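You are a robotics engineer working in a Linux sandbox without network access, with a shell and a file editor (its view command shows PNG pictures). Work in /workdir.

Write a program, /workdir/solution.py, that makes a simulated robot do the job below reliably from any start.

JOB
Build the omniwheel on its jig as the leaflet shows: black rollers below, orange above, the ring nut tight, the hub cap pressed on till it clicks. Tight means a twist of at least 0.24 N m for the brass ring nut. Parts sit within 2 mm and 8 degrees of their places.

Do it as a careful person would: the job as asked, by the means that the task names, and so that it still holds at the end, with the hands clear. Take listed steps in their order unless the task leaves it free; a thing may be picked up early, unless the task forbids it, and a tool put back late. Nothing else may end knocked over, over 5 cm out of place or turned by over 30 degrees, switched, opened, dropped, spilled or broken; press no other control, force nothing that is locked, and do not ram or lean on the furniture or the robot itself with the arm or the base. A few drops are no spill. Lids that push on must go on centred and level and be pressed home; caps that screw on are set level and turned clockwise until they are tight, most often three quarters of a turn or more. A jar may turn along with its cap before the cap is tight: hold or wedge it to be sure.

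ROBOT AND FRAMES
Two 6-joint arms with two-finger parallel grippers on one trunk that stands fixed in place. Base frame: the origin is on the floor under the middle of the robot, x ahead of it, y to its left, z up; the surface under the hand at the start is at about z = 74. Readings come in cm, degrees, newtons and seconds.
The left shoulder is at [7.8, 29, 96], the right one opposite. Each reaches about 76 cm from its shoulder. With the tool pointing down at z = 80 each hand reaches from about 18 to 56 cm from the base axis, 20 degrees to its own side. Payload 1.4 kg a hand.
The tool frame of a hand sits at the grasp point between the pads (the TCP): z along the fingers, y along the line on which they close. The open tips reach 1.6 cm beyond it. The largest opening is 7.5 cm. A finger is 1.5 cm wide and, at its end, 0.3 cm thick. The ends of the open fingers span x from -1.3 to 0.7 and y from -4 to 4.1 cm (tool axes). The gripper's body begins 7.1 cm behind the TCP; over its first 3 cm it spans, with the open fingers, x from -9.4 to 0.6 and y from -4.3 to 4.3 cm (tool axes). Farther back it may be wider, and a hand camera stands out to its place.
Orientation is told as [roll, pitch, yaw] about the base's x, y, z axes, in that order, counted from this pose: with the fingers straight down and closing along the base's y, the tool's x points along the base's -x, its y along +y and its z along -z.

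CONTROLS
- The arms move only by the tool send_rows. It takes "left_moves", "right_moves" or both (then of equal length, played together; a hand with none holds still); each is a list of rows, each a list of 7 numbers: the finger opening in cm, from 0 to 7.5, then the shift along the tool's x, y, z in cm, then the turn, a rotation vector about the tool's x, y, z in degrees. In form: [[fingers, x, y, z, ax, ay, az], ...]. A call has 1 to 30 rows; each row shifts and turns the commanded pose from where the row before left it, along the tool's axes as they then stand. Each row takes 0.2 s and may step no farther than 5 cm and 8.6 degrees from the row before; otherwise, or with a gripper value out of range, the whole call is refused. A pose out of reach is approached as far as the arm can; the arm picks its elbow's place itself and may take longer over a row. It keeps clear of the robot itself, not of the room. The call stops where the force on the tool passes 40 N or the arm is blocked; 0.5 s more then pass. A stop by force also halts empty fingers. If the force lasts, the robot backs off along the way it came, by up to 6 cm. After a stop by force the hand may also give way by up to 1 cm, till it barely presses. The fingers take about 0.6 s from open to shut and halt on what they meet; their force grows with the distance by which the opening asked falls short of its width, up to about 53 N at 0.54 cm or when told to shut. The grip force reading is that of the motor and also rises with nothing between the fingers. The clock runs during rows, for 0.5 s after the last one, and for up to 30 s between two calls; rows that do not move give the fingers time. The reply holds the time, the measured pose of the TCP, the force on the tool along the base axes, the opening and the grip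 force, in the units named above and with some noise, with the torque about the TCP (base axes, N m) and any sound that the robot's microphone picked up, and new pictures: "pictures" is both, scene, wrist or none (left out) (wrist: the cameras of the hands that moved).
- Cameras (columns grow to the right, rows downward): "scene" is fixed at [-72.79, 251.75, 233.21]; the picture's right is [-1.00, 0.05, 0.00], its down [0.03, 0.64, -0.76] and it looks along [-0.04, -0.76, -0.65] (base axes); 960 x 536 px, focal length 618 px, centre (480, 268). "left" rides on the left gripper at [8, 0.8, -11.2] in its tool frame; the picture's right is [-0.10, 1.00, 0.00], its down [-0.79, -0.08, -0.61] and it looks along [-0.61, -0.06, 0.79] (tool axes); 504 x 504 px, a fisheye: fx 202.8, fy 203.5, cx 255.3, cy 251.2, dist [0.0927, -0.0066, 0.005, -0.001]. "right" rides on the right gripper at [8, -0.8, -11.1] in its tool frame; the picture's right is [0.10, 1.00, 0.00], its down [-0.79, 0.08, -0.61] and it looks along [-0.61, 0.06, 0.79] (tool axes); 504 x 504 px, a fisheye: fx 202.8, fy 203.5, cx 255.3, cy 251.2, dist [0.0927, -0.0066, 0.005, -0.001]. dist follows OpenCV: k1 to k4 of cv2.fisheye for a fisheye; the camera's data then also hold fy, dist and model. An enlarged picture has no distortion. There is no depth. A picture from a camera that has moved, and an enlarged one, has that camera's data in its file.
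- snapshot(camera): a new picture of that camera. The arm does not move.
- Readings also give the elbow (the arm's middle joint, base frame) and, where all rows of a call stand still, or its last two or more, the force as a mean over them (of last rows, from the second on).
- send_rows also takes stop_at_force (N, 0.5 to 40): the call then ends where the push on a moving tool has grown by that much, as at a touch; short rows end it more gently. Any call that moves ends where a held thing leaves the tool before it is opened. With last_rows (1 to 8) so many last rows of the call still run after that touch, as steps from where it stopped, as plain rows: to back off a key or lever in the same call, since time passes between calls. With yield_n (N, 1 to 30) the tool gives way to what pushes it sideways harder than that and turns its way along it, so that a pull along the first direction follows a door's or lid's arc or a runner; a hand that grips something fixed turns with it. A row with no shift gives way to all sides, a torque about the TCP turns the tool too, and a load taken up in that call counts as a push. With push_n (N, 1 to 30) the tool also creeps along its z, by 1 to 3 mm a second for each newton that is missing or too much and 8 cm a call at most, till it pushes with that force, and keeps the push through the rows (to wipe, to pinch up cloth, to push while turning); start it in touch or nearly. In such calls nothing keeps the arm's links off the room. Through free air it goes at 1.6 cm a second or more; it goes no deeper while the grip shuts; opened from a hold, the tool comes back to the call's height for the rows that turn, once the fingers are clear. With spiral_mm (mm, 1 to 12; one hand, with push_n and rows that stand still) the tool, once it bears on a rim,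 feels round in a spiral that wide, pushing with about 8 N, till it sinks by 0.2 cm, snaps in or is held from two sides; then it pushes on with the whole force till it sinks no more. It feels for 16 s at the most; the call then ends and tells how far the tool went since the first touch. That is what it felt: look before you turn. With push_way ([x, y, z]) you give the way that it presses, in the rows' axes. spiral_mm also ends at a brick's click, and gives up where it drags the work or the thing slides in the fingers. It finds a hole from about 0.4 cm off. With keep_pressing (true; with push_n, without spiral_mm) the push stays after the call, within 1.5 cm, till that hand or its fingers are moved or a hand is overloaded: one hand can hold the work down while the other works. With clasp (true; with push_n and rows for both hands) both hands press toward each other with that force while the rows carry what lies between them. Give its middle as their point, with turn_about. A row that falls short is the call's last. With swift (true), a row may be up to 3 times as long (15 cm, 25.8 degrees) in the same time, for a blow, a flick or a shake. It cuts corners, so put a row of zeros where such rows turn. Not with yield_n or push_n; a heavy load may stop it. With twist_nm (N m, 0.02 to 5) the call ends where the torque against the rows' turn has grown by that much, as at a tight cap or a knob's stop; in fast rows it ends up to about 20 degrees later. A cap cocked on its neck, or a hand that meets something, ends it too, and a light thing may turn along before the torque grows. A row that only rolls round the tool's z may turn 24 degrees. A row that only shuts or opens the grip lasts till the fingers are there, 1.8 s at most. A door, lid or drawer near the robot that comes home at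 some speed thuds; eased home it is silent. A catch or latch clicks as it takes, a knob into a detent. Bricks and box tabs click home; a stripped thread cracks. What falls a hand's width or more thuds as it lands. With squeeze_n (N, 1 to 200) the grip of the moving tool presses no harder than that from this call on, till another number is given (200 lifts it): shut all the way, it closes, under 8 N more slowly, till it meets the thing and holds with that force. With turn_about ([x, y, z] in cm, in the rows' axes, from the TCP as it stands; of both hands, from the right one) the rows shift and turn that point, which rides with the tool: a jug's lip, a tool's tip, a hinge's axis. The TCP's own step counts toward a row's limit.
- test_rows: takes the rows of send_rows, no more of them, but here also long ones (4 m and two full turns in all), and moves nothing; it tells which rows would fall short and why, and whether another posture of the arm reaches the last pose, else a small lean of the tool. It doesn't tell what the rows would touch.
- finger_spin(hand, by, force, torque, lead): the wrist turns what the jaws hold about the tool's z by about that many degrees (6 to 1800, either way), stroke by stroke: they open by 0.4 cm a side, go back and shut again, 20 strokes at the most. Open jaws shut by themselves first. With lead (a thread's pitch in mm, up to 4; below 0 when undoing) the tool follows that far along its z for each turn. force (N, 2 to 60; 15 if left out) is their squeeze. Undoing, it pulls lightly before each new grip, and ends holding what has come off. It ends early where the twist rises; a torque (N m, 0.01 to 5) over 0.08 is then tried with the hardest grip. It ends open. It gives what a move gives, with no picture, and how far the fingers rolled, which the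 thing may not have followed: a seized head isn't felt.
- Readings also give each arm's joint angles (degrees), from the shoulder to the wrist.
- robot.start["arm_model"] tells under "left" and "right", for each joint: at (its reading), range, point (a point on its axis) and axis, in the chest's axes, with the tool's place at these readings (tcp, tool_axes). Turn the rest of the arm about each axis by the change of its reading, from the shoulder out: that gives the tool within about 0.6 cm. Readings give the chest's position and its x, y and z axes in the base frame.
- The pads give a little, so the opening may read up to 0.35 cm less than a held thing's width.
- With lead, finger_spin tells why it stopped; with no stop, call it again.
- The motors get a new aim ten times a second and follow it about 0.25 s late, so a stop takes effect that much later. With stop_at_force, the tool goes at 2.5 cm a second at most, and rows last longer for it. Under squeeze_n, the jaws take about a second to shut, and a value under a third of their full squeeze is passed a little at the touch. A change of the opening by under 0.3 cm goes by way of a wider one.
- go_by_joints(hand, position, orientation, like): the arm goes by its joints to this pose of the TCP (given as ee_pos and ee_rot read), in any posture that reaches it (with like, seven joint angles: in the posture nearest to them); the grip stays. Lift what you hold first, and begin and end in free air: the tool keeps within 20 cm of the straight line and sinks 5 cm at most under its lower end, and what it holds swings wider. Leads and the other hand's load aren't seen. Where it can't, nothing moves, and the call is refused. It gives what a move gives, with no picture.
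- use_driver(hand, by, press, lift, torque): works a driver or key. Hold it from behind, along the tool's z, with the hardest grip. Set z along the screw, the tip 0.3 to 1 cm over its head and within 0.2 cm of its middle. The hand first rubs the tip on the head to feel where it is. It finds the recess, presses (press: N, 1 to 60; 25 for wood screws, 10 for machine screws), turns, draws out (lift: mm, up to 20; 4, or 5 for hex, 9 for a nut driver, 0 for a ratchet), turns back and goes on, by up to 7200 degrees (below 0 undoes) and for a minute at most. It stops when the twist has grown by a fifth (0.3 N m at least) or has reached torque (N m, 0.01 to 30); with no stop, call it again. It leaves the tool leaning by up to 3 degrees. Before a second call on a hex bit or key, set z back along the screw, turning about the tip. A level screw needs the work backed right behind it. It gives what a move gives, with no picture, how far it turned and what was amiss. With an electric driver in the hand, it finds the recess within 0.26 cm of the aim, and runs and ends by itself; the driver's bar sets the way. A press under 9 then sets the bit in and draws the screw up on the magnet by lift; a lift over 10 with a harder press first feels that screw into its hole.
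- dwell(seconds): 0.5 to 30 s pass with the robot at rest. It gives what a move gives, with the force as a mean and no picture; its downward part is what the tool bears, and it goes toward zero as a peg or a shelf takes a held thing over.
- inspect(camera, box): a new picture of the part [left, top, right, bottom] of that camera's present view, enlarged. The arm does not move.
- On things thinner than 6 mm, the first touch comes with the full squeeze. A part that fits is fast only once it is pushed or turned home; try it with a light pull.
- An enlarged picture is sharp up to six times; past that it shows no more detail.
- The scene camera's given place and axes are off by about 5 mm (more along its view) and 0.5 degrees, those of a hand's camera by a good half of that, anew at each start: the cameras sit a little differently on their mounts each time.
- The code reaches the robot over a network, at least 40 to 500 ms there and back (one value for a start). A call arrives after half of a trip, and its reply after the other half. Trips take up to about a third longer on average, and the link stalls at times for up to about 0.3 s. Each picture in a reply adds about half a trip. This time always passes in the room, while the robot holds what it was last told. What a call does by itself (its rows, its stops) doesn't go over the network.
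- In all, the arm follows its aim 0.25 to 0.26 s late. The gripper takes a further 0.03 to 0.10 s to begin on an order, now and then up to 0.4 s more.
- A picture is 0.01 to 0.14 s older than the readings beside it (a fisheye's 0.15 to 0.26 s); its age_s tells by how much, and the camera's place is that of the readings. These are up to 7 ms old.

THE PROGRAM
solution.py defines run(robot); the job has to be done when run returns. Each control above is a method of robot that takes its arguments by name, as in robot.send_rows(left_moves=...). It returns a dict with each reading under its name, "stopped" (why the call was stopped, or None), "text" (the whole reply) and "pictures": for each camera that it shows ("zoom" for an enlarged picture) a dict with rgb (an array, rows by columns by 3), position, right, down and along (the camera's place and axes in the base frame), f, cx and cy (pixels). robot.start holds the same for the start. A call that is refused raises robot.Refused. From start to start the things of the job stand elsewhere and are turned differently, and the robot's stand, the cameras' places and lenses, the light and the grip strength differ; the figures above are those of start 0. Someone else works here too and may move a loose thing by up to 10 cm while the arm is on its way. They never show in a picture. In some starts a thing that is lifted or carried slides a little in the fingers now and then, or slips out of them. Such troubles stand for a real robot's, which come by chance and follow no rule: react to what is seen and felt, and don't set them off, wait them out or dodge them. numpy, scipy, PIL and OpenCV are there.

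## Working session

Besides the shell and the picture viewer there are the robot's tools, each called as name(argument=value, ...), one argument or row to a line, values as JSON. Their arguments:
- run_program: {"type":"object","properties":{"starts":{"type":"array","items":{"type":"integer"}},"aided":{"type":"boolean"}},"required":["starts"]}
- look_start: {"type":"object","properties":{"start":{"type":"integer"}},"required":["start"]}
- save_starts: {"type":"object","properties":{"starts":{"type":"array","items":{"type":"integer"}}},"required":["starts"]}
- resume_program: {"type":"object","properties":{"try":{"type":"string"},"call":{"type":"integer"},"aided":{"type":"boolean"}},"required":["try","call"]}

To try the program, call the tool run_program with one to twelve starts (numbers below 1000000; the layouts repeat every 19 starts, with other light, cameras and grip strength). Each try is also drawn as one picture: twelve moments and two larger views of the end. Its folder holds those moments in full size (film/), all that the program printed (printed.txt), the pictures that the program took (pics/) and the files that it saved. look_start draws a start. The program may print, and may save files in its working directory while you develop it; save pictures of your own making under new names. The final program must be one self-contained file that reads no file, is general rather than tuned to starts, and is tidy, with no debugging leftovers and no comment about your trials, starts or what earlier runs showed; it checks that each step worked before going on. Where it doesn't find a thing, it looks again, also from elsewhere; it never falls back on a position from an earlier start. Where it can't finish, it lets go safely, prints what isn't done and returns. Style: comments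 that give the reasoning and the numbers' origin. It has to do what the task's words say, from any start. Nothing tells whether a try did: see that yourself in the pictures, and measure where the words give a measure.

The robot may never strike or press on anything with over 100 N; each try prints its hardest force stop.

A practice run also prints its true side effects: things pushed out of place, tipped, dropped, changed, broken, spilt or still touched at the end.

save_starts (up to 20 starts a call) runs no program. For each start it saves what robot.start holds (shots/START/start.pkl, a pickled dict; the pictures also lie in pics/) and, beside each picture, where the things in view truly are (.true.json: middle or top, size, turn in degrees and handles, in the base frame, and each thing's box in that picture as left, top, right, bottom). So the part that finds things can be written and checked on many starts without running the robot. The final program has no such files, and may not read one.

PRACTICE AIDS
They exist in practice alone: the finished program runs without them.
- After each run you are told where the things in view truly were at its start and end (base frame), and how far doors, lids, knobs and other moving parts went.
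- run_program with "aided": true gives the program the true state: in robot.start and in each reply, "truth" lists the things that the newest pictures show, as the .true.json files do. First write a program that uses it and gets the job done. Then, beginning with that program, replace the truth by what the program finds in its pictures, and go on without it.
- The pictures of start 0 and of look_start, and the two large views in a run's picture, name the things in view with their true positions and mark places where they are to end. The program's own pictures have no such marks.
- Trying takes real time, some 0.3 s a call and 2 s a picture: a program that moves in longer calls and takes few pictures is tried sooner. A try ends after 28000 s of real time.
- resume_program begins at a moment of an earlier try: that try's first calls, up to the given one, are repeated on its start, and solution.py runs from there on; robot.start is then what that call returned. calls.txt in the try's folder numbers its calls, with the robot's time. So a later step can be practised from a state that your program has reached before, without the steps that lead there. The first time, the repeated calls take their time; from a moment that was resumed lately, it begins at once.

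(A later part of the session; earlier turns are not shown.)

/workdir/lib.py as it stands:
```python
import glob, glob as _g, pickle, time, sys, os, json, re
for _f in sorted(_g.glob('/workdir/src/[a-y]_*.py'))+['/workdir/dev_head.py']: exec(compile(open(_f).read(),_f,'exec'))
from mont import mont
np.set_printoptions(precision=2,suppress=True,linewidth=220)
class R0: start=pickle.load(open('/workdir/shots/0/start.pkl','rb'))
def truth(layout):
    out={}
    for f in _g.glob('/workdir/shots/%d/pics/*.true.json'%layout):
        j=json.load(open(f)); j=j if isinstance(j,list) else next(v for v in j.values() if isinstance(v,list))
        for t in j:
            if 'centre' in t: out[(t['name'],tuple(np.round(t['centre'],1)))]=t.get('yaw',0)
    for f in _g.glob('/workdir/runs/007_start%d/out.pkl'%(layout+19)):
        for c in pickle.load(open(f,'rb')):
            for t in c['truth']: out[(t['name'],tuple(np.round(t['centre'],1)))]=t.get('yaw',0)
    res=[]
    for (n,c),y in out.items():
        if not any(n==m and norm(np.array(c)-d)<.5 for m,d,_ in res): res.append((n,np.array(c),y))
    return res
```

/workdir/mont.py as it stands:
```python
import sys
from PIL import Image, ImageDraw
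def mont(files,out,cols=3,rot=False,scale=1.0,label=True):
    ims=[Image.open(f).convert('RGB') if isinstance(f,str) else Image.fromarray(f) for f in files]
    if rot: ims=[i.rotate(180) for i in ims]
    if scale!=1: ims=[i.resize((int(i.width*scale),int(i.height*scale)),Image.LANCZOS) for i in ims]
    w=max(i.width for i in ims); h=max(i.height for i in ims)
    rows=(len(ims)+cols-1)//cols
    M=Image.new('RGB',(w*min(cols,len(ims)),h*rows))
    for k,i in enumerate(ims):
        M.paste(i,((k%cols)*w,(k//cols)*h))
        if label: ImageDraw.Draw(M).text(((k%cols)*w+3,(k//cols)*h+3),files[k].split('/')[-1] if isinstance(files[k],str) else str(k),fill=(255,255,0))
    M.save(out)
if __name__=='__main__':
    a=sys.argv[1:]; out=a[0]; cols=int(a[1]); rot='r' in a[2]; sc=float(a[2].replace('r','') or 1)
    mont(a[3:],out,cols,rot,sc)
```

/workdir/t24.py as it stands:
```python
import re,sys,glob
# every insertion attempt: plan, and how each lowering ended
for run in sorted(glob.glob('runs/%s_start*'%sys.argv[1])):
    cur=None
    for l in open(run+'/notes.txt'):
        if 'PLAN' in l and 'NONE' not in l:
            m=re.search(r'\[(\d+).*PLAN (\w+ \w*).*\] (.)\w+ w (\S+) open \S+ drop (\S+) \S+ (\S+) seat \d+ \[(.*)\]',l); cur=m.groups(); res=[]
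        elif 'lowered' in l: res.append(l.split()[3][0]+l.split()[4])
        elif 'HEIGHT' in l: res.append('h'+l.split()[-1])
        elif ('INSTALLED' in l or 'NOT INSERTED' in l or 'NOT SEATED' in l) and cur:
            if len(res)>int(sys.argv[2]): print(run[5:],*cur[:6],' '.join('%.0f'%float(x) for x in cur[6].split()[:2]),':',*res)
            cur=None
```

run_program(
  starts=[100,101,102,103,104,105,106,107,108,109],
)

```text
start 100: the program ran to its end; ended at 1465 s after 804 calls; force stops 0; side effects: none; picture: runs/038_start100/film.png
truly, at the start (base frame, cm): wheel hub middle [60.4, -17.8, 78.2], turned -55.0 degrees; grey lower disc middle [60.6, 43.5, 74.6], turned -123.0 degrees; white middle disc middle [60.1, 23.9, 75.1], turned -88.0 degrees; blue top disc middle [62.1, -2.2, 75.3], turned -91.0 degrees; black barrel roller middle [39.9, 6.7, 75.0], turned 76.0 degrees; black barrel roller middle [38.5, 17.4, 75.0], turned -94.0 degrees; black barrel roller middle [57.6, 12.0, 75.0], turned -99.0 degrees; black barrel roller middle [73.6, 32.4, 75.0], turned -16.0 degrees; black barrel roller middle [48.8, 14.5, 75.8], turned -45.0 degrees; black barrel roller middle [49.0, -0.6, 75.1], turned 76.0 degrees; orange barrel roller middle [51.8, 7.5, 75.8], turned 129.0 degrees; orange barrel roller middle [67.4, -21.5, 75.0], turned -117.0 degrees; orange barrel roller middle [37.5, 1.2, 75.0], turned -84.0 degrees; orange barrel roller middle [44.1, -25.5, 75.0], turned -70.0 degrees; orange barrel roller middle [38.0, -7.3, 75.0], turned -107.0 degrees; orange barrel roller middle [63.8, 5.9, 75.0], turned -8.0 degrees
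truly, at the end (base frame, cm): wheel hub middle [48.0, 10.0, 80.6], turned -32.0 degrees; grey lower disc middle [48.0, 10.0, 77.7], turned -151.0 degrees; white middle disc middle [48.0, 10.0, 79.5], turned -91.0 degrees; blue top disc middle [48.0, 10.0, 81.8], turned -91.0 degrees; black barrel roller middle [44.6, 12.1, 78.2], turned 59.0 degrees; black barrel roller middle [48.1, 14.0, 78.2], turned -1.0 degrees; black barrel roller middle [51.5, 11.9, 78.2], turned -61.0 degrees; black barrel roller middle [51.4, 7.9, 78.2], turned 59.0 degrees; black barrel roller middle [47.9, 6.0, 78.2], turned 179.0 degrees; black barrel roller middle [44.5, 8.1, 78.2], turned 119.0 degrees; orange barrel roller middle [44.0, 10.0, 80.4], turned 89.0 degrees; orange barrel roller middle [52.0, 9.9, 80.4], turned -91.0 degrees; orange barrel roller middle [46.1, 13.5, 80.4], turned 29.0 degrees; orange barrel roller middle [50.1, 13.4, 80.4], turned -31.0 degrees; orange barrel roller middle [46.0, 6.6, 80.4], turned 149.0 degrees; orange barrel roller middle [50.0, 6.5, 80.4], turned 29.0 degrees
The omniwheel is built: all parts sit, the ring nut is tight and the hub cap is on.

start 101: the program ran to its end; ended at 1492 s after 763 calls; force stops 0; side effects: none; picture: runs/038_start101/film.png
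truly, at the start (base frame, cm): wheel hub middle [54.6, -33.9, 78.2], turned 177.0 degrees; grey lower disc middle [67.7, 21.4, 74.6], turned 89.0 degrees; white middle disc middle [64.0, 6.1, 75.1], turned -83.0 degrees; blue top disc middle [59.3, -14.4, 75.3], turned -59.0 degrees; black barrel roller middle [39.6, -9.8, 75.0], turned -122.0 degrees; black barrel roller middle [52.4, -3.5, 75.8], turned 151.0 degrees; black barrel roller middle [69.5, -6.3, 75.0], turned 71.0 degrees; black barrel roller middle [36.4, -0.9, 75.0], turned 144.0 degrees; black barrel roller middle [48.6, -9.8, 75.8], turned -50.0 degrees; black barrel roller middle [27.4, 13.0, 75.0], turned -152.0 degrees; orange barrel roller middle [42.8, 4.9, 75.0], turned -74.0 degrees; orange barrel roller middle [40.1, -15.0, 75.0], turned -17.0 degrees; orange barrel roller middle [61.6, -29.3, 75.0], turned -168.0 degrees; orange barrel roller middle [27.5, 0.4, 75.0], turned 90.0 degrees; orange barrel roller middle [34.7, -23.8, 75.0], turned -149.0 degrees; orange barrel roller middle [58.5, -24.8, 75.0], turned -15.0 degrees
truly, at the end (base frame, cm): wheel hub middle [48.0, -5.0, 80.6], turned -92.0 degrees; grey lower disc middle [48.0, -5.0, 77.7], turned 29.0 degrees; white middle disc middle [48.0, -5.0, 79.5], turned -92.0 degrees; blue top disc middle [48.0, -5.0, 81.8], turned -32.0 degrees; black barrel roller middle [51.4, -7.1, 78.2], turned -121.0 degrees; black barrel roller middle [48.1, -1.0, 78.2], turned 179.0 degrees; black barrel roller middle [51.5, -3.0, 78.2], turned -61.0 degrees; black barrel roller middle [44.5, -6.9, 78.2], turned 119.0 degrees; black barrel roller middle [47.9, -9.0, 78.2], turned -1.0 degrees; black barrel roller middle [44.6, -2.9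, 78.2], turned 59.0 degrees; orange barrel roller middle [44.0, -4.8, 80.4], turned -92.0 degrees; orange barrel roller middle [45.8, -8.4, 80.4], turned -32.0 degrees; orange barrel roller middle [52.0, -5.2, 80.3], turned -92.0 degrees; orange barrel roller middle [46.1, -1.5, 80.4], turned -151.0 degrees; orange barrel roller middle [49.9, -8.5, 80.4], turned -151.0 degrees; orange barrel roller middle [50.1, -1.6, 80.4], turned -32.0 degrees
The omniwheel is built: all parts sit, the ring nut is tight and the hub cap is on.

start 102: the program ran to its end; ended at 1359 s after 765 calls; force stops 0; side effects: none; picture: runs/038_start102/film.png
truly, at the start (base frame, cm): wheel hub middle [38.5, 22.1, 78.2], turned 79.0 degrees; grey lower disc middle [74.8, 28.8, 74.6], turned 168.0 degrees; white middle disc middle [61.5, 16.5, 75.1], turned -90.0 degrees; blue top disc middle [65.9, -9.1, 75.3], turned 103.0 degrees; black barrel roller middle [55.9, 25.8, 75.0], turned 136.0 degrees; black barrel roller middle [63.0, 1.3, 75.0], turned -29.0 degrees; black barrel roller middle [36.7, 29.5, 75.0], turned 41.0 degrees; black barrel roller middle [61.5, 27.3, 75.0], turned 161.0 degrees; black barrel roller middle [41.1, -4.4, 75.0], turned 1.0 degrees; orange barrel roller middle [51.4, -34.7, 75.0], turned 163.0 degrees; orange barrel roller middle [33.7, -8.2, 75.0], turned 161.0 degrees; orange barrel roller middle [53.1, 12.0, 75.0], turned -26.0 degrees; orange barrel roller middle [43.7, 13.0, 75.0], turned -174.0 degrees; orange barrel roller middle [36.8, 9.8, 75.0], turned 136.0 degrees; orange barrel roller middle [56.9, -20.7, 75.0], turned 44.0 degrees; brass ring nut middle [59.9, -23.6, 74.4], turned -178.0 degrees
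truly, at the end (base frame, cm): grey lower disc middle [48.0, 5.0, 77.7], turned 147.0 degrees; white middle disc middle [48.0, 5.0, 79.5], turned -92.0 degrees; blue top disc middle [48.0, 5.0, 81.8], turned 148.0 degrees; black barrel roller middle [44.5, 3.2, 78.2], turned 117.0 degrees; black barrel roller middle [51.5, 6.8, 78.2], turned -63.0 degrees; black barrel roller middle [48.2, 9.0, 78.2], turned 177.0 degrees; black barrel roller middle [51.4, 2.8, 78.2], turned 57.0 degrees; black barrel roller middle [47.8, 1.0, 78.2], turned -3.0 degrees; orange barrel roller middle [49.8, 1.5, 80.4], turned -152.0 degrees; orange barrel roller middle [45.8, 1.7, 80.4], turned 148.0 degrees; orange barrel roller middle [52.0, 4.9, 80.4], turned -92.0 degrees; orange barrel roller middle [46.1, 8.5, 80.4], turned -152.0 degrees; orange barrel roller middle [44.0, 5.1, 80.4], turned 88.0 degrees; orange barrel roller middle [50.1, 8.4, 80.4], turned 148.0 degrees; brass ring nut middle [48.0, 5.0, 83.5], turned -164.0 degrees; red hub cap middle [48.0, 5.0, 84.9], turned 117.0 degrees
The omniwheel is built: all parts sit, the ring nut is tight and the hub cap is on.

start 103: the program ran to its end; ended at 1357 s after 747 calls; force stops 0; side effects: none; picture: runs/038_start103/film.png
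truly, at the start (base frame, cm): wheel hub middle [57.1, 8.7, 78.2], turned -46.0 degrees; grey lower disc middle [67.4, 36.3, 74.6], turned 2.0 degrees; white middle disc middle [67.5, 13.3, 75.1], turned -102.0 degrees; blue top disc middle [64.2, -2.4, 75.3], turned 145.0 degrees; black barrel roller middle [38.2, 17.9, 75.0], turned -59.0 degrees; black barrel roller middle [41.7, 37.7, 75.0], turned -11.0 degrees; black barrel roller middle [53.8, -4.6, 75.0], turned -29.0 degrees; black barrel roller middle [47.2, 9.6, 75.8], turned 82.0 degrees; black barrel roller middle [31.5, 28.8, 75.0], turned 53.0 degrees; black barrel roller middle [37.8, 3.6, 75.0], turned 95.0 degrees; orange barrel roller middle [43.5, -3.3, 75.0], turned -131.0 degrees; orange barrel roller middle [57.7, -36.9, 75.0], turned -95.0 degrees; orange barrel roller middle [35.3, -5.9, 75.0], turned 18.0 degrees; orange barrel roller middle [33.6, -18.3, 75.0], turned 158.0 degrees; orange barrel roller middle [30.3, 7.5, 75.0], turned 39.0 degrees; orange barrel roller middle [34.8, -24.1, 75.0], turned -83.0 degrees
truly, at the end (base frame, cm): wheel hub middle [48.0, 5.0, 80.6], turned -92.0 degrees; grey lower disc middle [48.0, 5.0, 77.7], turned -94.0 degrees; white middle disc middle [48.0, 5.0, 79.5], turned -94.0 degrees; blue top disc middle [48.0, 5.0, 81.8], turned 147.0 degrees; black barrel roller middle [47.7, 1.0, 78.2], turned -4.0 degrees; black barrel roller middle [51.3, 2.8, 78.2], turned 57.0 degrees; black barrel roller middle [44.4, 3.2, 78.2], turned 116.0 degrees; black barrel roller middle [44.7, 7.2, 78.2], turned -124.0 degrees; orange barrel roller middle [49.8, 1.4, 80.4], turned -153.0 degrees; orange barrel roller middle [52.0, 4.7, 80.4], turned -93.0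 degrees; orange barrel roller middle [45.8, 1.7, 80.4], turned -33.0 degrees; orange barrel roller middle [50.2, 8.3, 80.4], turned 147.0 degrees; orange barrel roller middle [44.1, 5.3, 80.4], turned -94.0 degrees; orange barrel roller middle [46.3, 8.6, 80.4], turned 26.0 degrees; brass ring nut middle [48.0, 5.0, 83.5], turned -156.0 degrees; red hub cap middle [48.0, 5.0, 84.9], turned -77.0 degrees
The omniwheel is built: all parts sit, the ring nut is tight and the hub cap is on.

start 104: the program ran to its end; ended at 1644 s after 902 calls; force stops 2, the hardest at 40 N; side effects: none; picture: runs/038_start104/film.png
truly, at the start (base frame, cm): wheel hub middle [37.7, 11.8, 78.2], turned -112.0 degrees; grey lower disc middle [66.5, 34.3, 74.6], turned 90.0 degrees; white middle disc middle [58.7, 22.6, 75.1], turned 3.0 degrees; blue top disc middle [59.5, 2.8, 75.3], turned -113.0 degrees; black barrel roller middle [68.4, 26.2, 75.0], turned 49.0 degrees; black barrel roller middle [61.8, 13.3, 75.0], turned -73.0 degrees; black barrel roller middle [57.5, 38.0, 75.0], turned -137.0 degrees; black barrel roller middle [69.5, 5.9, 75.0], turned 142.0 degrees; black barrel roller middle [35.2, 3.5, 75.0], turned -157.0 degrees; black barrel roller middle [28.7, 24.5, 75.0], turned 104.0 degrees; orange barrel roller middle [31.9, 13.2, 75.0], turned 81.0 degrees; orange barrel roller middle [51.5, -22.7, 75.0], turned -145.0 degrees; orange barrel roller middle [74.1, -17.4, 75.0], turned 132.0 degrees; orange barrel roller middle [70.6, 17.5, 75.0], turned 79.0 degrees; orange barrel roller middle [62.1, -9.0, 75.0], turned 120.0 degrees; orange barrel roller middle [37.9, -2.7, 75.0], turned -154.0 degrees
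truly, at the end (base frame, cm): wheel hub middle [48.0, 10.0, 80.6], turned -92.0 degrees; grey lower disc middle [48.0, 10.0, 77.7], turned 90.0 degrees; white middle disc middle [48.0, 10.0, 79.5], turned -30.0 degrees; blue top disc middle [48.0, 10.0, 81.8], turned -90.0 degrees; black barrel roller middle [51.5, 8.0, 78.2], turned 60.0 degrees; black barrel roller middle [44.6, 7.9, 78.2], turned -60.0 degrees; black barrel roller middle [44.5, 11.9, 78.2], turned -120.0 degrees; black barrel roller middle [48.0, 6.0, 78.2], turned -179.0 degrees; orange barrel roller middle [46.0, 13.4, 80.4], turned -150.0 degrees; orange barrel roller middle [44.0, 9.9, 80.4], turned -90.0 degrees; orange barrel roller middle [52.0, 9.9, 80.4], turned -90.0 degrees; orange barrel roller middle [50.0, 6.5, 80.4], turned 30.0 degrees; orange barrel roller middle [50.0, 13.4, 80.4], turned 150.0 degrees; orange barrel roller middle [46.0, 6.5, 80.4], turned 150.0 degrees; brass ring nut middle [48.0, 10.0, 83.5], turned -51.0 degrees; red hub cap middle [48.0, 10.0, 84.9], turned -163.0 degrees
The omniwheel is built: all parts sit, the ring nut is tight and the hub cap is on.

start 105: the program ran to its end; ended at 1383 s after 739 calls; force stops 0; side effects: none; picture: runs/038_start105/film.png
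truly, at the start (base frame, cm): wheel hub middle [55.7, -22.5, 78.2], turned 12.0 degrees; grey lower disc middle [60.3, 22.2, 74.6], turned -75.0 degrees; white middle disc middle [28.6, 3.2, 75.1], turned 77.0 degrees; blue top disc middle [66.8, -0.4, 75.3], turned -118.0 degrees; black barrel roller middle [37.1, 19.4, 75.0], turned 61.0 degrees; black barrel roller middle [71.2, 21.6, 75.0], turned -32.0 degrees; black barrel roller middle [36.5, 24.7, 75.0], turned 99.0 degrees; black barrel roller middle [41.1, 31.2, 75.0], turned 32.0 degrees; black barrel roller middle [59.6, 5.6, 75.0], turned 106.0 degrees; black barrel roller middle [71.5, 33.9, 75.0], turned 158.0 degrees; orange barrel roller middle [38.2, 6.8, 75.0], turned -65.0 degrees; orange barrel roller middle [31.1, -11.2, 75.0], turned -62.0 degrees; orange barrel roller middle [59.8, -16.9, 75.0], turned 70.0 degrees; orange barrel roller middle [60.0, 10.0, 75.0], turned -85.0 degrees; orange barrel roller middle [36.2, 12.7, 75.0], turned 91.0 degrees; orange barrel roller middle [58.7, -11.9, 75.0], turned -26.0 degrees
truly, at the end (base frame, cm): wheel hub middle [48.0, 10.0, 80.6], turned 88.0 degrees; grey lower disc middle [48.0, 10.0, 77.7], turned -92.0 degrees; white middle disc middle [48.0, 10.0, 79.5], turned 88.0 degrees; blue top disc middle [48.0, 10.0, 81.8], turned -92.0 degrees; black barrel roller middle [47.9, 6.0, 78.2], turned -2.0 degrees; black barrel roller middle [51.5, 11.9, 78.2], turned -61.0 degrees; black barrel roller middle [44.6, 12.0, 78.2], turned -122.0 degrees; black barrel roller middle [44.5, 8.0, 78.2], turned 118.0 degrees; black barrel roller middle [51.4, 7.9, 78.2], turned -122.0 degrees; orange barrel roller middle [44.0, 10.1, 80.4], turned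 -92.0 degrees; orange barrel roller middle [45.9, 6.6, 80.4], turned 148.0 degrees; orange barrel roller middle [49.9, 6.5, 80.4], turned 28.0 degrees; orange barrel roller middle [52.0, 9.8, 80.4], turned -91.0 degrees; orange barrel roller middle [46.2, 13.5, 80.4], turned -151.0 degrees; orange barrel roller middle [50.1, 13.4, 80.4], turned -32.0 degrees; brass ring nut middle [48.0, 10.0, 83.5], turned -114.0 degrees
The omniwheel is built: all parts sit, the ring nut is tight and the hub cap is on.

start 106: the program ran to its end; ended at 1412 s after 719 calls; force stops 0; side effects: none; picture: runs/038_start106/film.png
truly, at the start (base frame, cm): wheel hub middle [39.2, 18.3, 78.2], turned 170.0 degrees; grey lower disc middle [64.6, 34.4, 74.6], turned -86.0 degrees; white middle disc middle [60.3, 19.3, 75.1], turned -86.0 degrees; blue top disc middle [58.7, -3.7, 75.3], turned -179.0 degrees; black barrel roller middle [55.7, 37.8, 75.0], turned -110.0 degrees; black barrel roller middle [70.1, 11.4, 75.0], turned -47.0 degrees; black barrel roller middle [47.0, 14.0, 75.8], turned 28.0 degrees; black barrel roller middle [39.0, 41.5, 75.0], turned 88.0 degrees; black barrel roller middle [56.0, 31.2, 75.0], turned -139.0 degrees; black barrel roller middle [64.5, 9.0, 75.0], turned -100.0 degrees; orange barrel roller middle [37.7, -10.6, 75.0], turned 159.0 degrees; orange barrel roller middle [62.0, -27.8, 75.0], turned 173.0 degrees; orange barrel roller middle [55.4, -21.9, 75.0], turned 102.0 degrees; orange barrel roller middle [58.3, 8.9, 75.0], turned -133.0 degrees; orange barrel roller middle [60.1, -12.9, 75.0], turned -90.0 degrees; brass ring nut middle [49.9, -25.1, 74.4], turned 95.0 degrees
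truly, at the end (base frame, cm): grey lower disc middle [48.0, 10.0, 77.7], turned -92.0 degrees; white middle disc middle [48.0, 10.0, 79.5], turned -92.0 degrees; blue top disc middle [48.0, 10.0, 81.8], turned -152.0 degrees; black barrel roller middle [51.6, 11.8, 78.2], turned -62.0 degrees; black barrel roller middle [47.8, 6.0, 78.2], turned -2.0 degrees; black barrel roller middle [44.6, 12.0, 78.2], turned 58.0 degrees; black barrel roller middle [48.1, 14.0, 78.2], turned 178.0 degrees; black barrel roller middle [44.5, 8.2, 78.2], turned -62.0 degrees; orange barrel roller middle [52.0, 9.8, 80.4], turned 88.0 degrees; orange barrel roller middle [44.0, 10.2, 80.4], turned -93.0 degrees; orange barrel roller middle [49.9, 6.4, 80.4], turned -152.0 degrees; orange barrel roller middle [45.9, 6.6, 80.4], turned -32.0 degrees; orange barrel roller middle [46.2, 13.5, 80.4], turned -153.0 degrees; orange barrel roller middle [50.2, 13.3, 80.4], turned -33.0 degrees; brass ring nut middle [48.0, 10.0, 83.5], turned 112.0 degrees; red hub cap middle [48.0, 10.0, 84.9], turned 111.0 degrees
The omniwheel is built: all parts sit, the ring nut is tight and the hub cap is on.

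start 107: the program ran to its end; ended at 1372 s after 807 calls; force stops 0; side effects: none; picture: runs/038_start107/film.png
truly, at the start (base frame, cm): wheel hub middle [37.5, 15.1, 78.2], turned -14.0 degrees; grey lower disc middle [71.2, 33.6, 74.6], turned 165.0 degrees; white middle disc middle [67.4, 16.8, 75.1], turned -87.0 degrees; blue top disc middle [71.3, -4.0, 75.3], turned 151.0 degrees; black barrel roller middle [45.9, 7.8, 75.0], turned 157.0 degrees; black barrel roller middle [51.7, -4.5, 75.0], turned 39.0 degrees; black barrel roller middle [69.1, 7.4, 75.0], turned -35.0 degrees; black barrel roller middle [43.4, 14.8, 75.0], turned -89.0 degrees; black barrel roller middle [59.5, -3.1, 75.0], turned -162.0 degrees; black barrel roller middle [40.5, 23.1, 75.0], turned 40.0 degrees; orange barrel roller middle [45.5, -0.7, 75.0], turned -54.0 degrees; orange barrel roller middle [65.6, -20.6, 75.0], turned -80.0 degrees; orange barrel roller middle [44.1, -15.3, 75.0], turned -68.0 degrees; orange barrel roller middle [47.9, -32.0, 75.0], turned 12.0 degrees; orange barrel roller middle [56.7, -30.6, 75.0], turned 54.0 degrees; orange barrel roller middle [38.5, -18.8, 75.0], turned -99.0 degrees
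truly, at the end (base frame, cm): grey lower disc middle [53.0, 5.0, 77.7], turned 147.0 degrees; white middle disc middle [53.0, 4.9, 79.5], turned -93.0 degrees; blue top disc middle [53.0, 5.0, 81.8], turned -153.0 degrees; black barrel roller middle [49.5, 3.1, 78.2], turned 117.0 degrees; black barrel roller middle [49.6, 7.1, 78.2], turned 57.0 degrees; black barrel roller middle [56.4, 2.8, 78.2], turned 57.0 degrees; black barrel roller middle [56.6, 6.8, 78.2], turned 117.0 degrees; black barrel roller middle [52.8, 1.0, 78.2], turned -2.0 degrees; orange barrel roller middle [49.0, 5.2, 80.3], turned -93.0 degrees; orange barrel roller middle [57.0, 4.7, 80.3], turned -93.0 degrees; orange barrel roller middle [51.2, 8.5, 80.3], turned 27.0 degrees; orange barrel roller middle [54.8, 1.3, 80.4], turned 27.0 degrees; orange barrel roller middle [55.2, 8.3, 80.3], turned 147.0 degrees; orange barrel roller middle [50.8, 1.6, 80.4], turned 147.0 degrees; brass ring nut middle [53.0, 5.0, 83.5], turned 160.0 degrees; red hub cap middle [53.0, 5.0, 84.9], turned 102.0 degrees
The omniwheel is built: all parts sit, the ring nut is tight and the hub cap is on.

start 108: the program ran to its end; ended at 1720 s after 873 calls; force stops 0; side effects: none; picture: runs/038_start108/film.png
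truly, at the start (base frame, cm): wheel hub middle [36.9, 13.4, 78.2], turned -46.0 degrees; grey lower disc middle [61.7, 38.0, 74.6], turned -160.0 degrees; white middle disc middle [59.5, 16.0, 75.1], turned 5.0 degrees; blue top disc middle [60.4, -3.3, 75.3], turned -81.0 degrees; black barrel roller middle [30.1, 15.2, 75.0], turned 131.0 degrees; black barrel roller middle [40.0, 22.3, 75.0], turned 101.0 degrees; black barrel roller middle [44.4, 19.6, 75.0], turned -86.0 degrees; black barrel roller middle [38.6, 27.7, 75.0], turned 27.0 degrees; black barrel roller middle [39.1, -2.0, 75.0], turned 83.0 degrees; black barrel roller middle [80.7, 30.2, 75.0], turned 126.0 degrees; orange barrel roller middle [69.3, 7.3, 75.0], turned -131.0 degrees; orange barrel roller middle [41.4, 5.9, 75.0], turned -80.0 degrees; orange barrel roller middle [70.7, -0.7, 75.0], turned 117.0 degrees; orange barrel roller middle [47.9, -14.2, 76.0], turned -45.0 degrees; orange barrel roller middle [39.3, -19.8, 75.0], turned -78.0 degrees; orange barrel roller middle [38.2, -7.6, 75.0], turned -67.0 degrees
truly, at the end (base frame, cm): grey lower disc middle [48.0, 10.0, 77.7], turned -151.0 degrees; white middle disc middle [48.0, 10.0, 79.5], turned -32.0 degrees; blue top disc middle [48.0, 10.0, 81.8], turned -31.0 degrees; black barrel roller middle [44.5, 8.1, 78.2], turned 119.0 degrees; black barrel roller middle [48.0, 6.0, 78.2], turned -1.0 degrees; black barrel roller middle [44.6, 12.0, 78.2], turned 59.0 degrees; black barrel roller middle [51.4, 7.9, 78.2], turned -121.0 degrees; orange barrel roller middle [52.0, 9.9, 80.4], turned -91.0 degrees; orange barrel roller middle [44.0, 10.1, 80.4], turned -91.0 degrees; orange barrel roller middle [50.1,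 13.4, 80.4], turned 149.0 degrees; orange barrel roller middle [49.9, 6.4, 80.4], turned 29.0 degrees; orange barrel roller middle [45.9, 6.6, 80.4], turned 148.0 degrees; orange barrel roller middle [46.1, 13.5, 80.4], turned 28.0 degrees; brass ring nut middle [48.0, 10.0, 83.5], turned -34.0 degrees; red hub cap middle [48.0, 10.0, 84.9], turned -87.0 degrees; orange ball middle [49.0, 44.0, 76.5], turned -90.0 degrees
The omniwheel is built: all parts sit, the ring nut is tight and the hub cap is on.

start 109: the program ran to its end; ended at 1420 s after 684 calls; force stops 0; side effects: none; picture: runs/038_start109/film.png
truly, at the start (base frame, cm): wheel hub middle [62.7, -23.7, 78.2], turned -18.0 degrees; grey lower disc middle [65.0, 39.6, 74.6], turned 107.0 degrees; white middle disc middle [65.3, 14.1, 75.1], turned -76.0 degrees; blue top disc middle [63.1, -1.8, 75.3], turned -28.0 degrees; black barrel roller middle [47.6, 39.7, 75.0], turned -43.0 degrees; black barrel roller middle [45.1, 31.9, 75.4], turned -73.0 degrees; black barrel roller middle [39.0, 10.8, 75.0], turned 172.0 degrees; black barrel roller middle [55.2, 18.9, 75.0], turned -138.0 degrees; black barrel roller middle [39.3, 19.8, 75.0], turned -55.0 degrees; black barrel roller middle [33.2, 18.0, 75.0], turned -140.0 degrees; orange barrel roller middle [53.2, 2.6, 75.0], turned -14.0 degrees; orange barrel roller middle [34.1, -18.6, 75.0], turned 49.0 degrees; orange barrel roller middle [57.3, -12.1, 75.0], turned -85.0 degrees; orange barrel roller middle [32.9, 11.2, 75.0], turned -115.0 degrees; orange barrel roller middle [33.2, -10.5, 75.0], turned -17.0 degrees; orange barrel roller middle [53.0, -22.4, 75.0], turned 160.0 degrees
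truly, at the end (base frame, cm): wheel hub middle [48.0, 10.0, 80.6], turned 28.0 degrees; grey lower disc middle [48.0, 10.0, 77.7], turned 87.0 degrees; white middle disc middle [48.0, 10.0, 79.5], turned -92.0 degrees; blue top disc middle [48.0, 10.0, 81.8], turned -32.0 degrees; black barrel roller middle [51.4, 7.8, 78.2], turned -123.0 degrees; black barrel roller middle [47.9, 6.0, 78.2], turned 177.0 degrees; black barrel roller middle [51.5, 11.8, 78.2], turned -63.0 degrees; black barrel roller middle [44.5, 8.2, 78.2], turned -63.0 degrees; orange barrel roller middle [52.0, 9.9, 80.4], turned -92.0 degrees; orange barrel roller middle [49.9, 6.4, 80.4], turned 28.0 degrees; orange barrel roller middle [50.2, 13.3, 80.4], turned -32.0 degrees; orange barrel roller middle [44.0, 10.2, 80.4], turned -92.0 degrees; orange barrel roller middle [45.9, 6.6, 80.4], turned -32.0 degrees; orange barrel roller middle [46.1, 13.4, 80.4], turned -152.0 degrees; brass ring nut middle [48.0, 10.0, 83.5], turned -89.0 degrees; red hub cap middle [48.0, 10.0, 84.9], turned 113.0 degrees
The omniwheel is built: all parts sit, the ring nut is tight and the hub cap is on.
```

```bash
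cd /workdir; cp -r src old/src_038; cat > ev.sh <<'EOF'
#!/bin/sh
for d in runs/$1_start*; do echo "== $d $(grep "push 3 " $d/notes.txt | tail -1 | sed 's/.*T \(\[[^]]*\]\).*/\1/')"; grep -E '!|SOUND|NOT |STOP' $d/notes.txt | grep -v -E 'stroke|torque grew|lacks$|held thing' | cut -c1-80 | sed 's/  */ /g' | tr '\n' ';'; echo; done; python t24.py $1 4
EOF
chmod +x ev.sh; ./ev.sh 038
```

```text
== runs/038_start100 [0.05 0.12 0.67]
[334 535] !short;[335 536] !short;[796 1450] SOUND heard snap;
== runs/038_start101 [0.07 0.03 0.51]
[209 374] !nopick;[499 925] !SLIPPED [ 55.62 -13.46 81.06] 1.28;[755 1476] SOUND heard snap;
== runs/038_start102 [0.04 0.01 0.51]
[267 423] !lineup none;[296 471] !nopick;[542 890] !nopick;[757 1345] SOUND heard snap;
== runs/038_start103 [ 0.02 -0.03  0.52]
[271 434] !nopick;[309 492] !doubt black roller 5 0.16 0.32 [ 0. 0.01 0.43 0.1 5.84 -0.18];[309 492] !right_wheel;[316 504] !doubt black roller 5 0.14 0.32 [ 0.03 0.11 0.33 0.06 1.81 -7.24];[316 504] NOT SEATED black roller;[739 1341] SOUND heard snap;
== runs/038_start104 [ 0.03 -0.01  0.51]
[183 279] !NOT INSERTED;[516 868] !doubt orange roller 0 0.08 0.23 [-0.39 -0.3 0.21 -0.17 -1.11 0.35];[516 868] !right_wheel;[523 878] !doubt orange roller 0 0.2 0.2 [ 0.1 0.38 0.67 -0.02 2.29 -1.29];[536 905] NOT SEATED orange roller;[547 927] STOPPED stopped in row 15 (left hand): the force on the tool passed;[548 930] STOPPED stopped in row 17 (left hand): the force on the tool passed;[604 1034] !nopick;[633 1092] !SLIPPED [46.72 6.36 85.49] 1.18;[894 1626] SOUND heard snap;
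== runs/038_start105 [0.09 0.08 0.58]
[731 1366] SOUND heard snap;
== runs/038_start106 [ 0.01 -0.06  0.52]
[711 1395] SOUND heard snap;
== runs/038_start107 [-0.03  0.04  0.6 ]
[799 1357] SOUND heard snap;
== runs/038_start108 [ 0.03 -0.04  0.58]
[110 158] !nopick;[307 531] !SLIPPED [75.4 28.38 77.4 ] 0.0;[331 568] !nopick;[339 584] !nopick;[373 653] !nopick;[380 667] !nopick;[542 986] !SLIPPED [ 48.93 -10.55 78.15] 1.87;[865 1702] SOUND heard snap;
== runs/038_start109 [-0.01  0.01  0.53]
[676 1401] SOUND heard snap;
038_start100 484 orange roller l 2.0 0.3 p8/r-36 2 4 : F0.96 F0.87 F1.01 T0.26 h0.2
038_start101 449 orange roller r 2.0 0.38 p17/r30 2 -3 : F1.0 F1.07 F1.07 T0.52 h0.47
038_start102 131 grey disc r 5.71 0.0 p28/r0 0 0 : T0.31 h0.4 T0.25 h0.4 T0.19 h0.28
038_start104 131 black roller l 2.0 0.22 p-0/r-36 -3 2 : F0.79 F0.75 F0.76 F0.8 F0.86 T0.39 hinf
```

View /workdir/runs/038_start100/film.png

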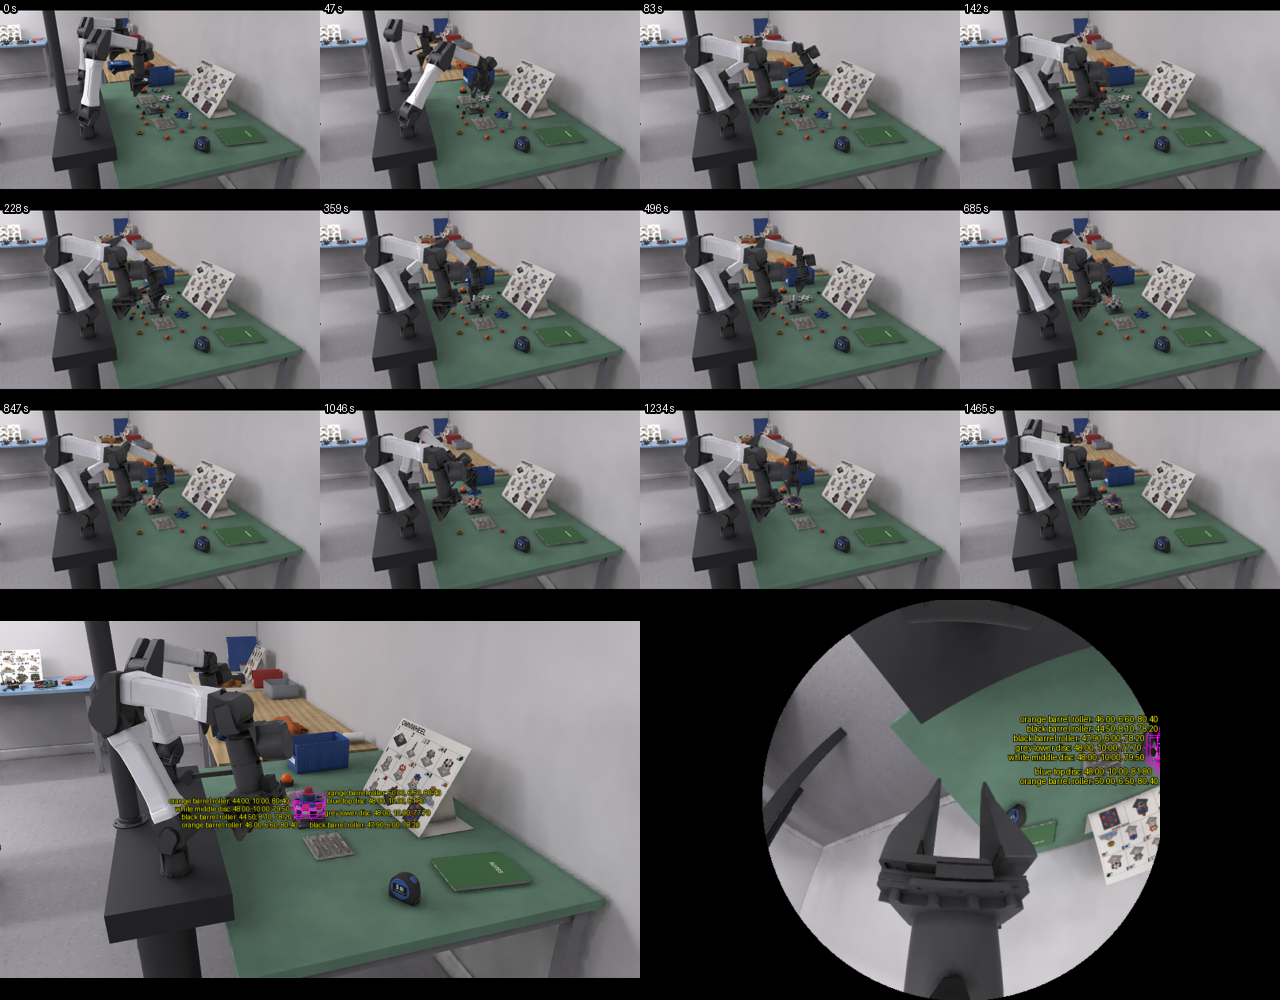

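```bash
cd /workdir && awk -F'[][ ]' '$2>=490 && $2<=553' runs/038_start104/notes.txt | grep -v -E " work| sits"| cut -c1-170 | sed 's/  */ /g'; ls runs/038_start104/o5[0-5]*
```

```text
[490 827] glide [-0.03 0.09 -1.78] err [0.15 0. 0.15] rot 0.13 F [ 2.8 1.3 -0.2] Tz 0.04
[491 829] glide [-0.15 -0. -0.15] err [-0.07 -0.09 -0.13] rot 0.2 F [ 1.7 0.3 -0.1] Tz 0.01
[492 830] glide [0.07 0.09 0.13] err [-0.08 -0.1 -0.15] rot 0.19 F [0.3 0.1 0.1] Tz 0.05
[493 831] glide [0.08 0.1 0.15] err [-0.08 -0.09 -0.17] rot 0.19 F [ 0.7 0. -0.6] Tz 0.0
[494 832] glide [0.08 0.09 0.17] err [-0.11 -0.1 -0.24] rot 0.09 F [ 6.9 2.2 -0.5] Tz -0.03
[495 834] glide [0.11 0.1 0.24] err [-0.07 -0.08 0.03] rot 0.12 F [-2.2 -1.2 -0.8] Tz 0.0
[496 835] glide [ 0.07 0.08 -0.03] err [-0.14 -0.02 -0.06] rot 0.33 F [-9.7 -3.8 1.5] Tz -0.02
[497 838] fingers 0 -> 3.05 16.1
[499 842] held True sup 0.62 off [-0.45 -0.01 -0.12 -5.84 1.07 2.26] gap 3.05
[499 842] LINE at [-0.2 -0.2 3.02] [ 0.92 -5.63 1.81] drop 1.25
[500 846] glide [-0.36 -0.04 -1.49] err [ 0.05 -0. 0.12] rot 0.11 F [ 4.7 4.8 -1.1] Tz 0.01
[501 846] held True sup 0.56 off [ 0.01 0. 0.02 -0.07 0.54 0.61] gap 3.05
[501 846] LINE at [0.06 0.09 1.46] [ 0.55 -0.15 -0.19] drop 1.25
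[502 849] glide [0.1 0.04 0.08] err [ 0.03 0.09 -0.12] rot 0.24 F [-3.3 -2.8 -0.1] Tz -0.01
[503 850] glide [-0.03 -0.09 0.12] err [-0.01 0.09 -0.02] rot 0.2 F [-4.7 -5.9 0.5] Tz 0.02
[504 852] glide [ 0.01 -0.09 0.02] err [-0.03 0.1 -0. ] rot 0.15 F [-1.2 -1.7 0.6] Tz 0.01
[505 853] glide [ 0.03 -0.1 0. ] err [ 0.01 0.07 -0.01] rot 0.16 F [-0.2 -0.5 -0.4] Tz 0.02
[506 854] glide [-0.01 -0.07 0.01] err [ 0.03 0.1 -0.03] rot 0.17 F [-2.8 -1.9 1. ] Tz 0.03
[507 855] glide [-0.03 -0.1 0.03] err [0.03 0.11 0.01] rot 0.19 F [-0.5 0.5 -0.6] Tz -0.01
[508 856] glide [-0.03 -0.11 -0.01] err [-0.02 0.05 0.02] rot 0.12 F [ 1. 0.1 -0.3] Tz 0.0
[509 859] glide [ 0.02 -0.05 -0.32] err [0.18 0.13 0.19] rot 0.95 F [5.1 6. 0.1] Tz -0.05
[509 859] lowered True 1.44 wiggles 0
[510 859] held True sup 0.55 off [-0. -0.01 0. -0.79 -0.45 -0.27] gap 3.05
[510 859] LINE at [-0.14 0.04 1.4 ] [-0.73 -0.13 0.78] drop 1.25
[510 859] HEIGHT 1.4
[511 862] fingers 3.8 -> 3.85 0.1
[512 864] glide [-0.55 -0.74 0.92] err [-0.09 0.01 -0.12] rot 0.4 F [ 0.2 0.2 -0.5] Tz -0.02
[516 868] !doubt orange roller 0 0.08 0.23 [-0.39 -0.3 0.21 -0.17 -1.11 0.35]
[516 868] !right_wheel
[517 868] upright [(np.float64(0.65), np.float64(0.7)), (np.float64(0.56), np.float64(0.0)), (np.float64(0.56), np.float64(0.2)), (np.float64(0.24), np.float64(0.9))]
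[523 878] !doubt orange roller 0 0.2 0.2 [ 0.1 0.38 0.67 -0.02 2.29 -1.29]
[531 898] measure orange roller left [50.5 45.5 74. ] [49.65 47.28 75.02] tilt 0.05 sup 0.2 col 1.0
[533 902] measure orange roller left [52. 13. 74.] [49.84 17.25 75.58] tilt 52.73 sup 0.38 col 0.0
[535 905] measure orange roller left [54.5 17. 74. ] [52.05 16.02 74.17] tilt 11.79 sup 0.45 col 0.02
[536 905] measure orange roller left [49.5 15.5 80.6] [49.57 15.34 81.28] tilt 26.83 sup 0.61 col 0.96
[536 905] NOT SEATED orange roller
[537 905] refine orange roller left True sup 0.6 moved [ 0.01 -0.01 -0.01 -0.03 -0.02 0.05] at [49.59 15.34 81.27]
[537 905] PLAN orange roller [49.59 15.34 81.27] left w 2.0 open 3.5 drop 0.38 p67/r-10 p35/r-30 seat 0 [1.88 3.53 6.32] 1.3s
[539 911] refine orange roller left True sup 0.7 moved [-0.22 -0.02 -0.1 -1.54 -2.07 -0.25] at [49.36 15.31 81.17]
[540 913] glide [-0.22 0.1 -1.31] err [-0.06 0.11 -0.23] rot 0.3 F [ 0. -0.8 -1.6] Tz 0.04
[541 914] glide [ 0.06 -0.11 0.23] err [0.07 0.05 0.26] rot 0.29 F [-0.2 -1.1 1.6] Tz 0.04
[542 915] glide [-0.07 -0.05 -0.26] err [-0.14 0.11 -0.32] rot 0.63 F [-0.5 -0.6 -0.3] Tz 0.0
[543 917] glide [ 0.14 -0.11 0.32] err [0.07 0.04 0.16] rot 0.26 F [0. 0.1 0. ] Tz -0.02
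[544 918] glide [-0.07 -0.04 -0.16] err [ 0.05 -0.05 0.04] rot 0.28 F [-1. 0.4 -1.3] Tz -0.02
[545 920] glide [-0.05 0.05 -1.74] err [ 0.05 -0.01 -0.1 ] rot 0.38 F [ 0. -0.5 0.1] Tz -0.01
[546 923] fingers 0 -> 1.85 15.7
[547 927] STOPPED stopped in row 15 (left hand): the force on the tool passed its limit at 40 N (the readings are from after the stop); the commanded pose is now the m
[547 927] glide [-0.24 0.13 -0.24] err [0.39 0.51 1.35] rot 10.68 F [-0.4 1.4 0.8] Tz 0.06
[548 930] STOPPED stopped in row 17 (left hand): the force on the tool passed its limit at 40 N (the readings are from after the stop); the commanded pose is now the m
[548 930] glide [-0.39 -0.51 -0.35] err [0.52 0.66 0.32] rot 10.72 F [-0.3 1.4 2.5] Tz -0.06
[551 935] held True sup 0.73 off [ 0.1 -0.01 -0.09 0.4 -0.3 0.22] gap 1.85
[551 935] LINE at [-0.26 0.3 2.13] [-0.34 0.03 -2.57] drop 0.38
[552 939] glide [-0.12 0.38 -0.58] err [-0.13 -0.02 -0.13] rot 0.25 F [ 0.7 -0.2 0. ] Tz 0.05
[553 940] glide [0.13 0.02 0.13] err [-0.05 -0.1 -0.04] rot 0.31 F [-5.2 -0.2 0.5] Tz 0.03
runs/038_start104/o501_work.jpg
runs/038_start104/o510_work.jpg
runs/038_start104/o514_work.jpg
runs/038_start104/o516_work.jpg
runs/038_start104/o519_work.jpg
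runs/038_start104/o521_work.jpg
runs/038_start104/o523_work.jpg
runs/038_start104/o531_measure.jpg
runs/038_start104/o533_measure.jpg
runs/038_start104/o535_measure.jpg
runs/038_start104/o536_measure.jpg
runs/038_start104/o537_refine.jpg
runs/038_start104/o539_refine.jpg
runs/038_start104/o551_work.jpg
runs/038_start104/o554_work.jpg
runs/038_start104/o557_work.jpg
```

```bash
cd /workdir && awk -F'[][ ]' '$2>=131 && $2<=184' runs/038_start104/notes.txt | grep -E "PLAN|held|LINE|lowered| work"| cut -c1-150 | sed 's/  */ /g'; ls runs/038_start104/o1[3-8]*work*; python mont.py m.jpg 3 0.8 $(ls runs/038_start104/o1[3-8]*work* | sed -n '2p;4p;9p')
```

```text
[131 196] PLAN black roller [28.49 26.14 75.14] left w 2.0 open 3.5 drop 0.22 p-0/r6 p-0/r-36 seat 2 [-3.44 2.04 4.17] 1.5s
[141 215] work True sup [0.54 0.53 0.6 0.6 0.6 ] off [-0.47 0.01 0.14 -0.43 0.36 0.33]
[141 215] held True sup 0.66 off [-0.12 -0.01 -0.05 0.01 -0.32 0.3 ] gap 1.86
[141 215] LINE at [-0.23 0.37 2.34] [ 0.21 1.1 -0.58] drop 0.28
[143 218] work True sup [0.54 0.54 0.58 0.58 0.58] off [-0.43 -0.06 0.14 -0.52 0.32 0.13]
[143 218] held True sup 0.7 off [ 0. -0. 0. -0.01 -0.08 -0.03] gap 1.86
[143 218] LINE at [ 0.01 -0.1 1.55] [-0.31 -0.04 0.35] drop 0.28
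[145 224] lowered False 0.79 wiggles 0
[147 226] work True sup [0.53 0.5 0.58 0.57 0.57] off [-0.4 0. 0.16 -0.41 0.47 1.26]
[147 226] held True sup 0.64 off [-0.01 -0. 0.01 0.12 0.16 0.03] gap 1.86
[147 226] LINE at [-0.02 -0.05 1.53] [ 0.51 -0.29 -1.3 ] drop 0.28
[150 232] lowered False 0.75 wiggles 0
[153 235] work True sup [0.53 0.51 0.59 0.59 0.59] off [-0.34 0.09 0.16 -0.27 0.41 3.03]
[153 235] held True sup 0.69 off [ 0.01 0.01 -0.02 -0.12 0.6 0.03] gap 1.86
[153 235] LINE at [ 0.1 -0.06 1.56] [-0.07 -0.94 -2.35] drop 0.29
[161 247] lowered False 0.76 wiggles 0
[164 250] work True sup [0.52 0.52 0.56 0.56 0.56] off [-0.42 -0.05 0.16 -0.26 0.36 4.05]
[164 250] held True sup 0.71 off [ 0.01 -0. -0.03 -0.01 3. -0.02] gap 1.86
[164 250] LINE at [-0.15 -0.11 1.53] [ 0.09 -2.76 -2.72] drop 0.35
[167 256] lowered False 0.8 wiggles 0
[169 258] work True sup [0.51 0.5 0.52 0.54 0.55] off [-0.36 0.13 0.14 -0.23 0.34 4.68]
[169 258] held True sup 0.73 off [ 0. 0. -0.04 0.05 5.73 0.11] gap 1.86
[169 258] LINE at [ 0.14 -0.08 1.62] [ 0.64 -4.67 -4.07] drop 0.45
[173 266] lowered False 0.86 wiggles 0
[176 269] work True sup [0.48 0.47 0.5 0.5 0.5 ] off [-0.36 0.08 0.14 -0.23 0.38 5.36]
[176 269] held True sup 0.79 off [-0.01 -0. -0. 0.12 1.99 0.01] gap 1.86
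[176 269] LINE at [-0.05 -0.14 1.46] [ 0.26 -1.7 -1.94] drop 0.48
[182 279] lowered True 0.39 wiggles 0
[183 279] work True sup [0.49 0.49 0.5 0.5 0.5 ] off [-0.38 0.08 0.14 -0.13 0.26 5.46]
[183 279] held True sup 0.77 off [-0.01 0. 0.01 -0.01 0.04 -0.07] gap 1.86
[183 279] LINE at [-0.13 -0.2 0.41] [-0.25 -0.36 -0.27] drop 0.48
runs/038_start104/o141_work.jpg
runs/038_start104/o143_work.jpg
runs/038_start104/o147_work.jpg
runs/038_start104/o153_work.jpg
runs/038_start104/o164_work.jpg
runs/038_start104/o169_work.jpg
runs/038_start104/o176_work.jpg
runs/038_start104/o183_work.jpg
runs/038_start104/o189_work.jpg
```

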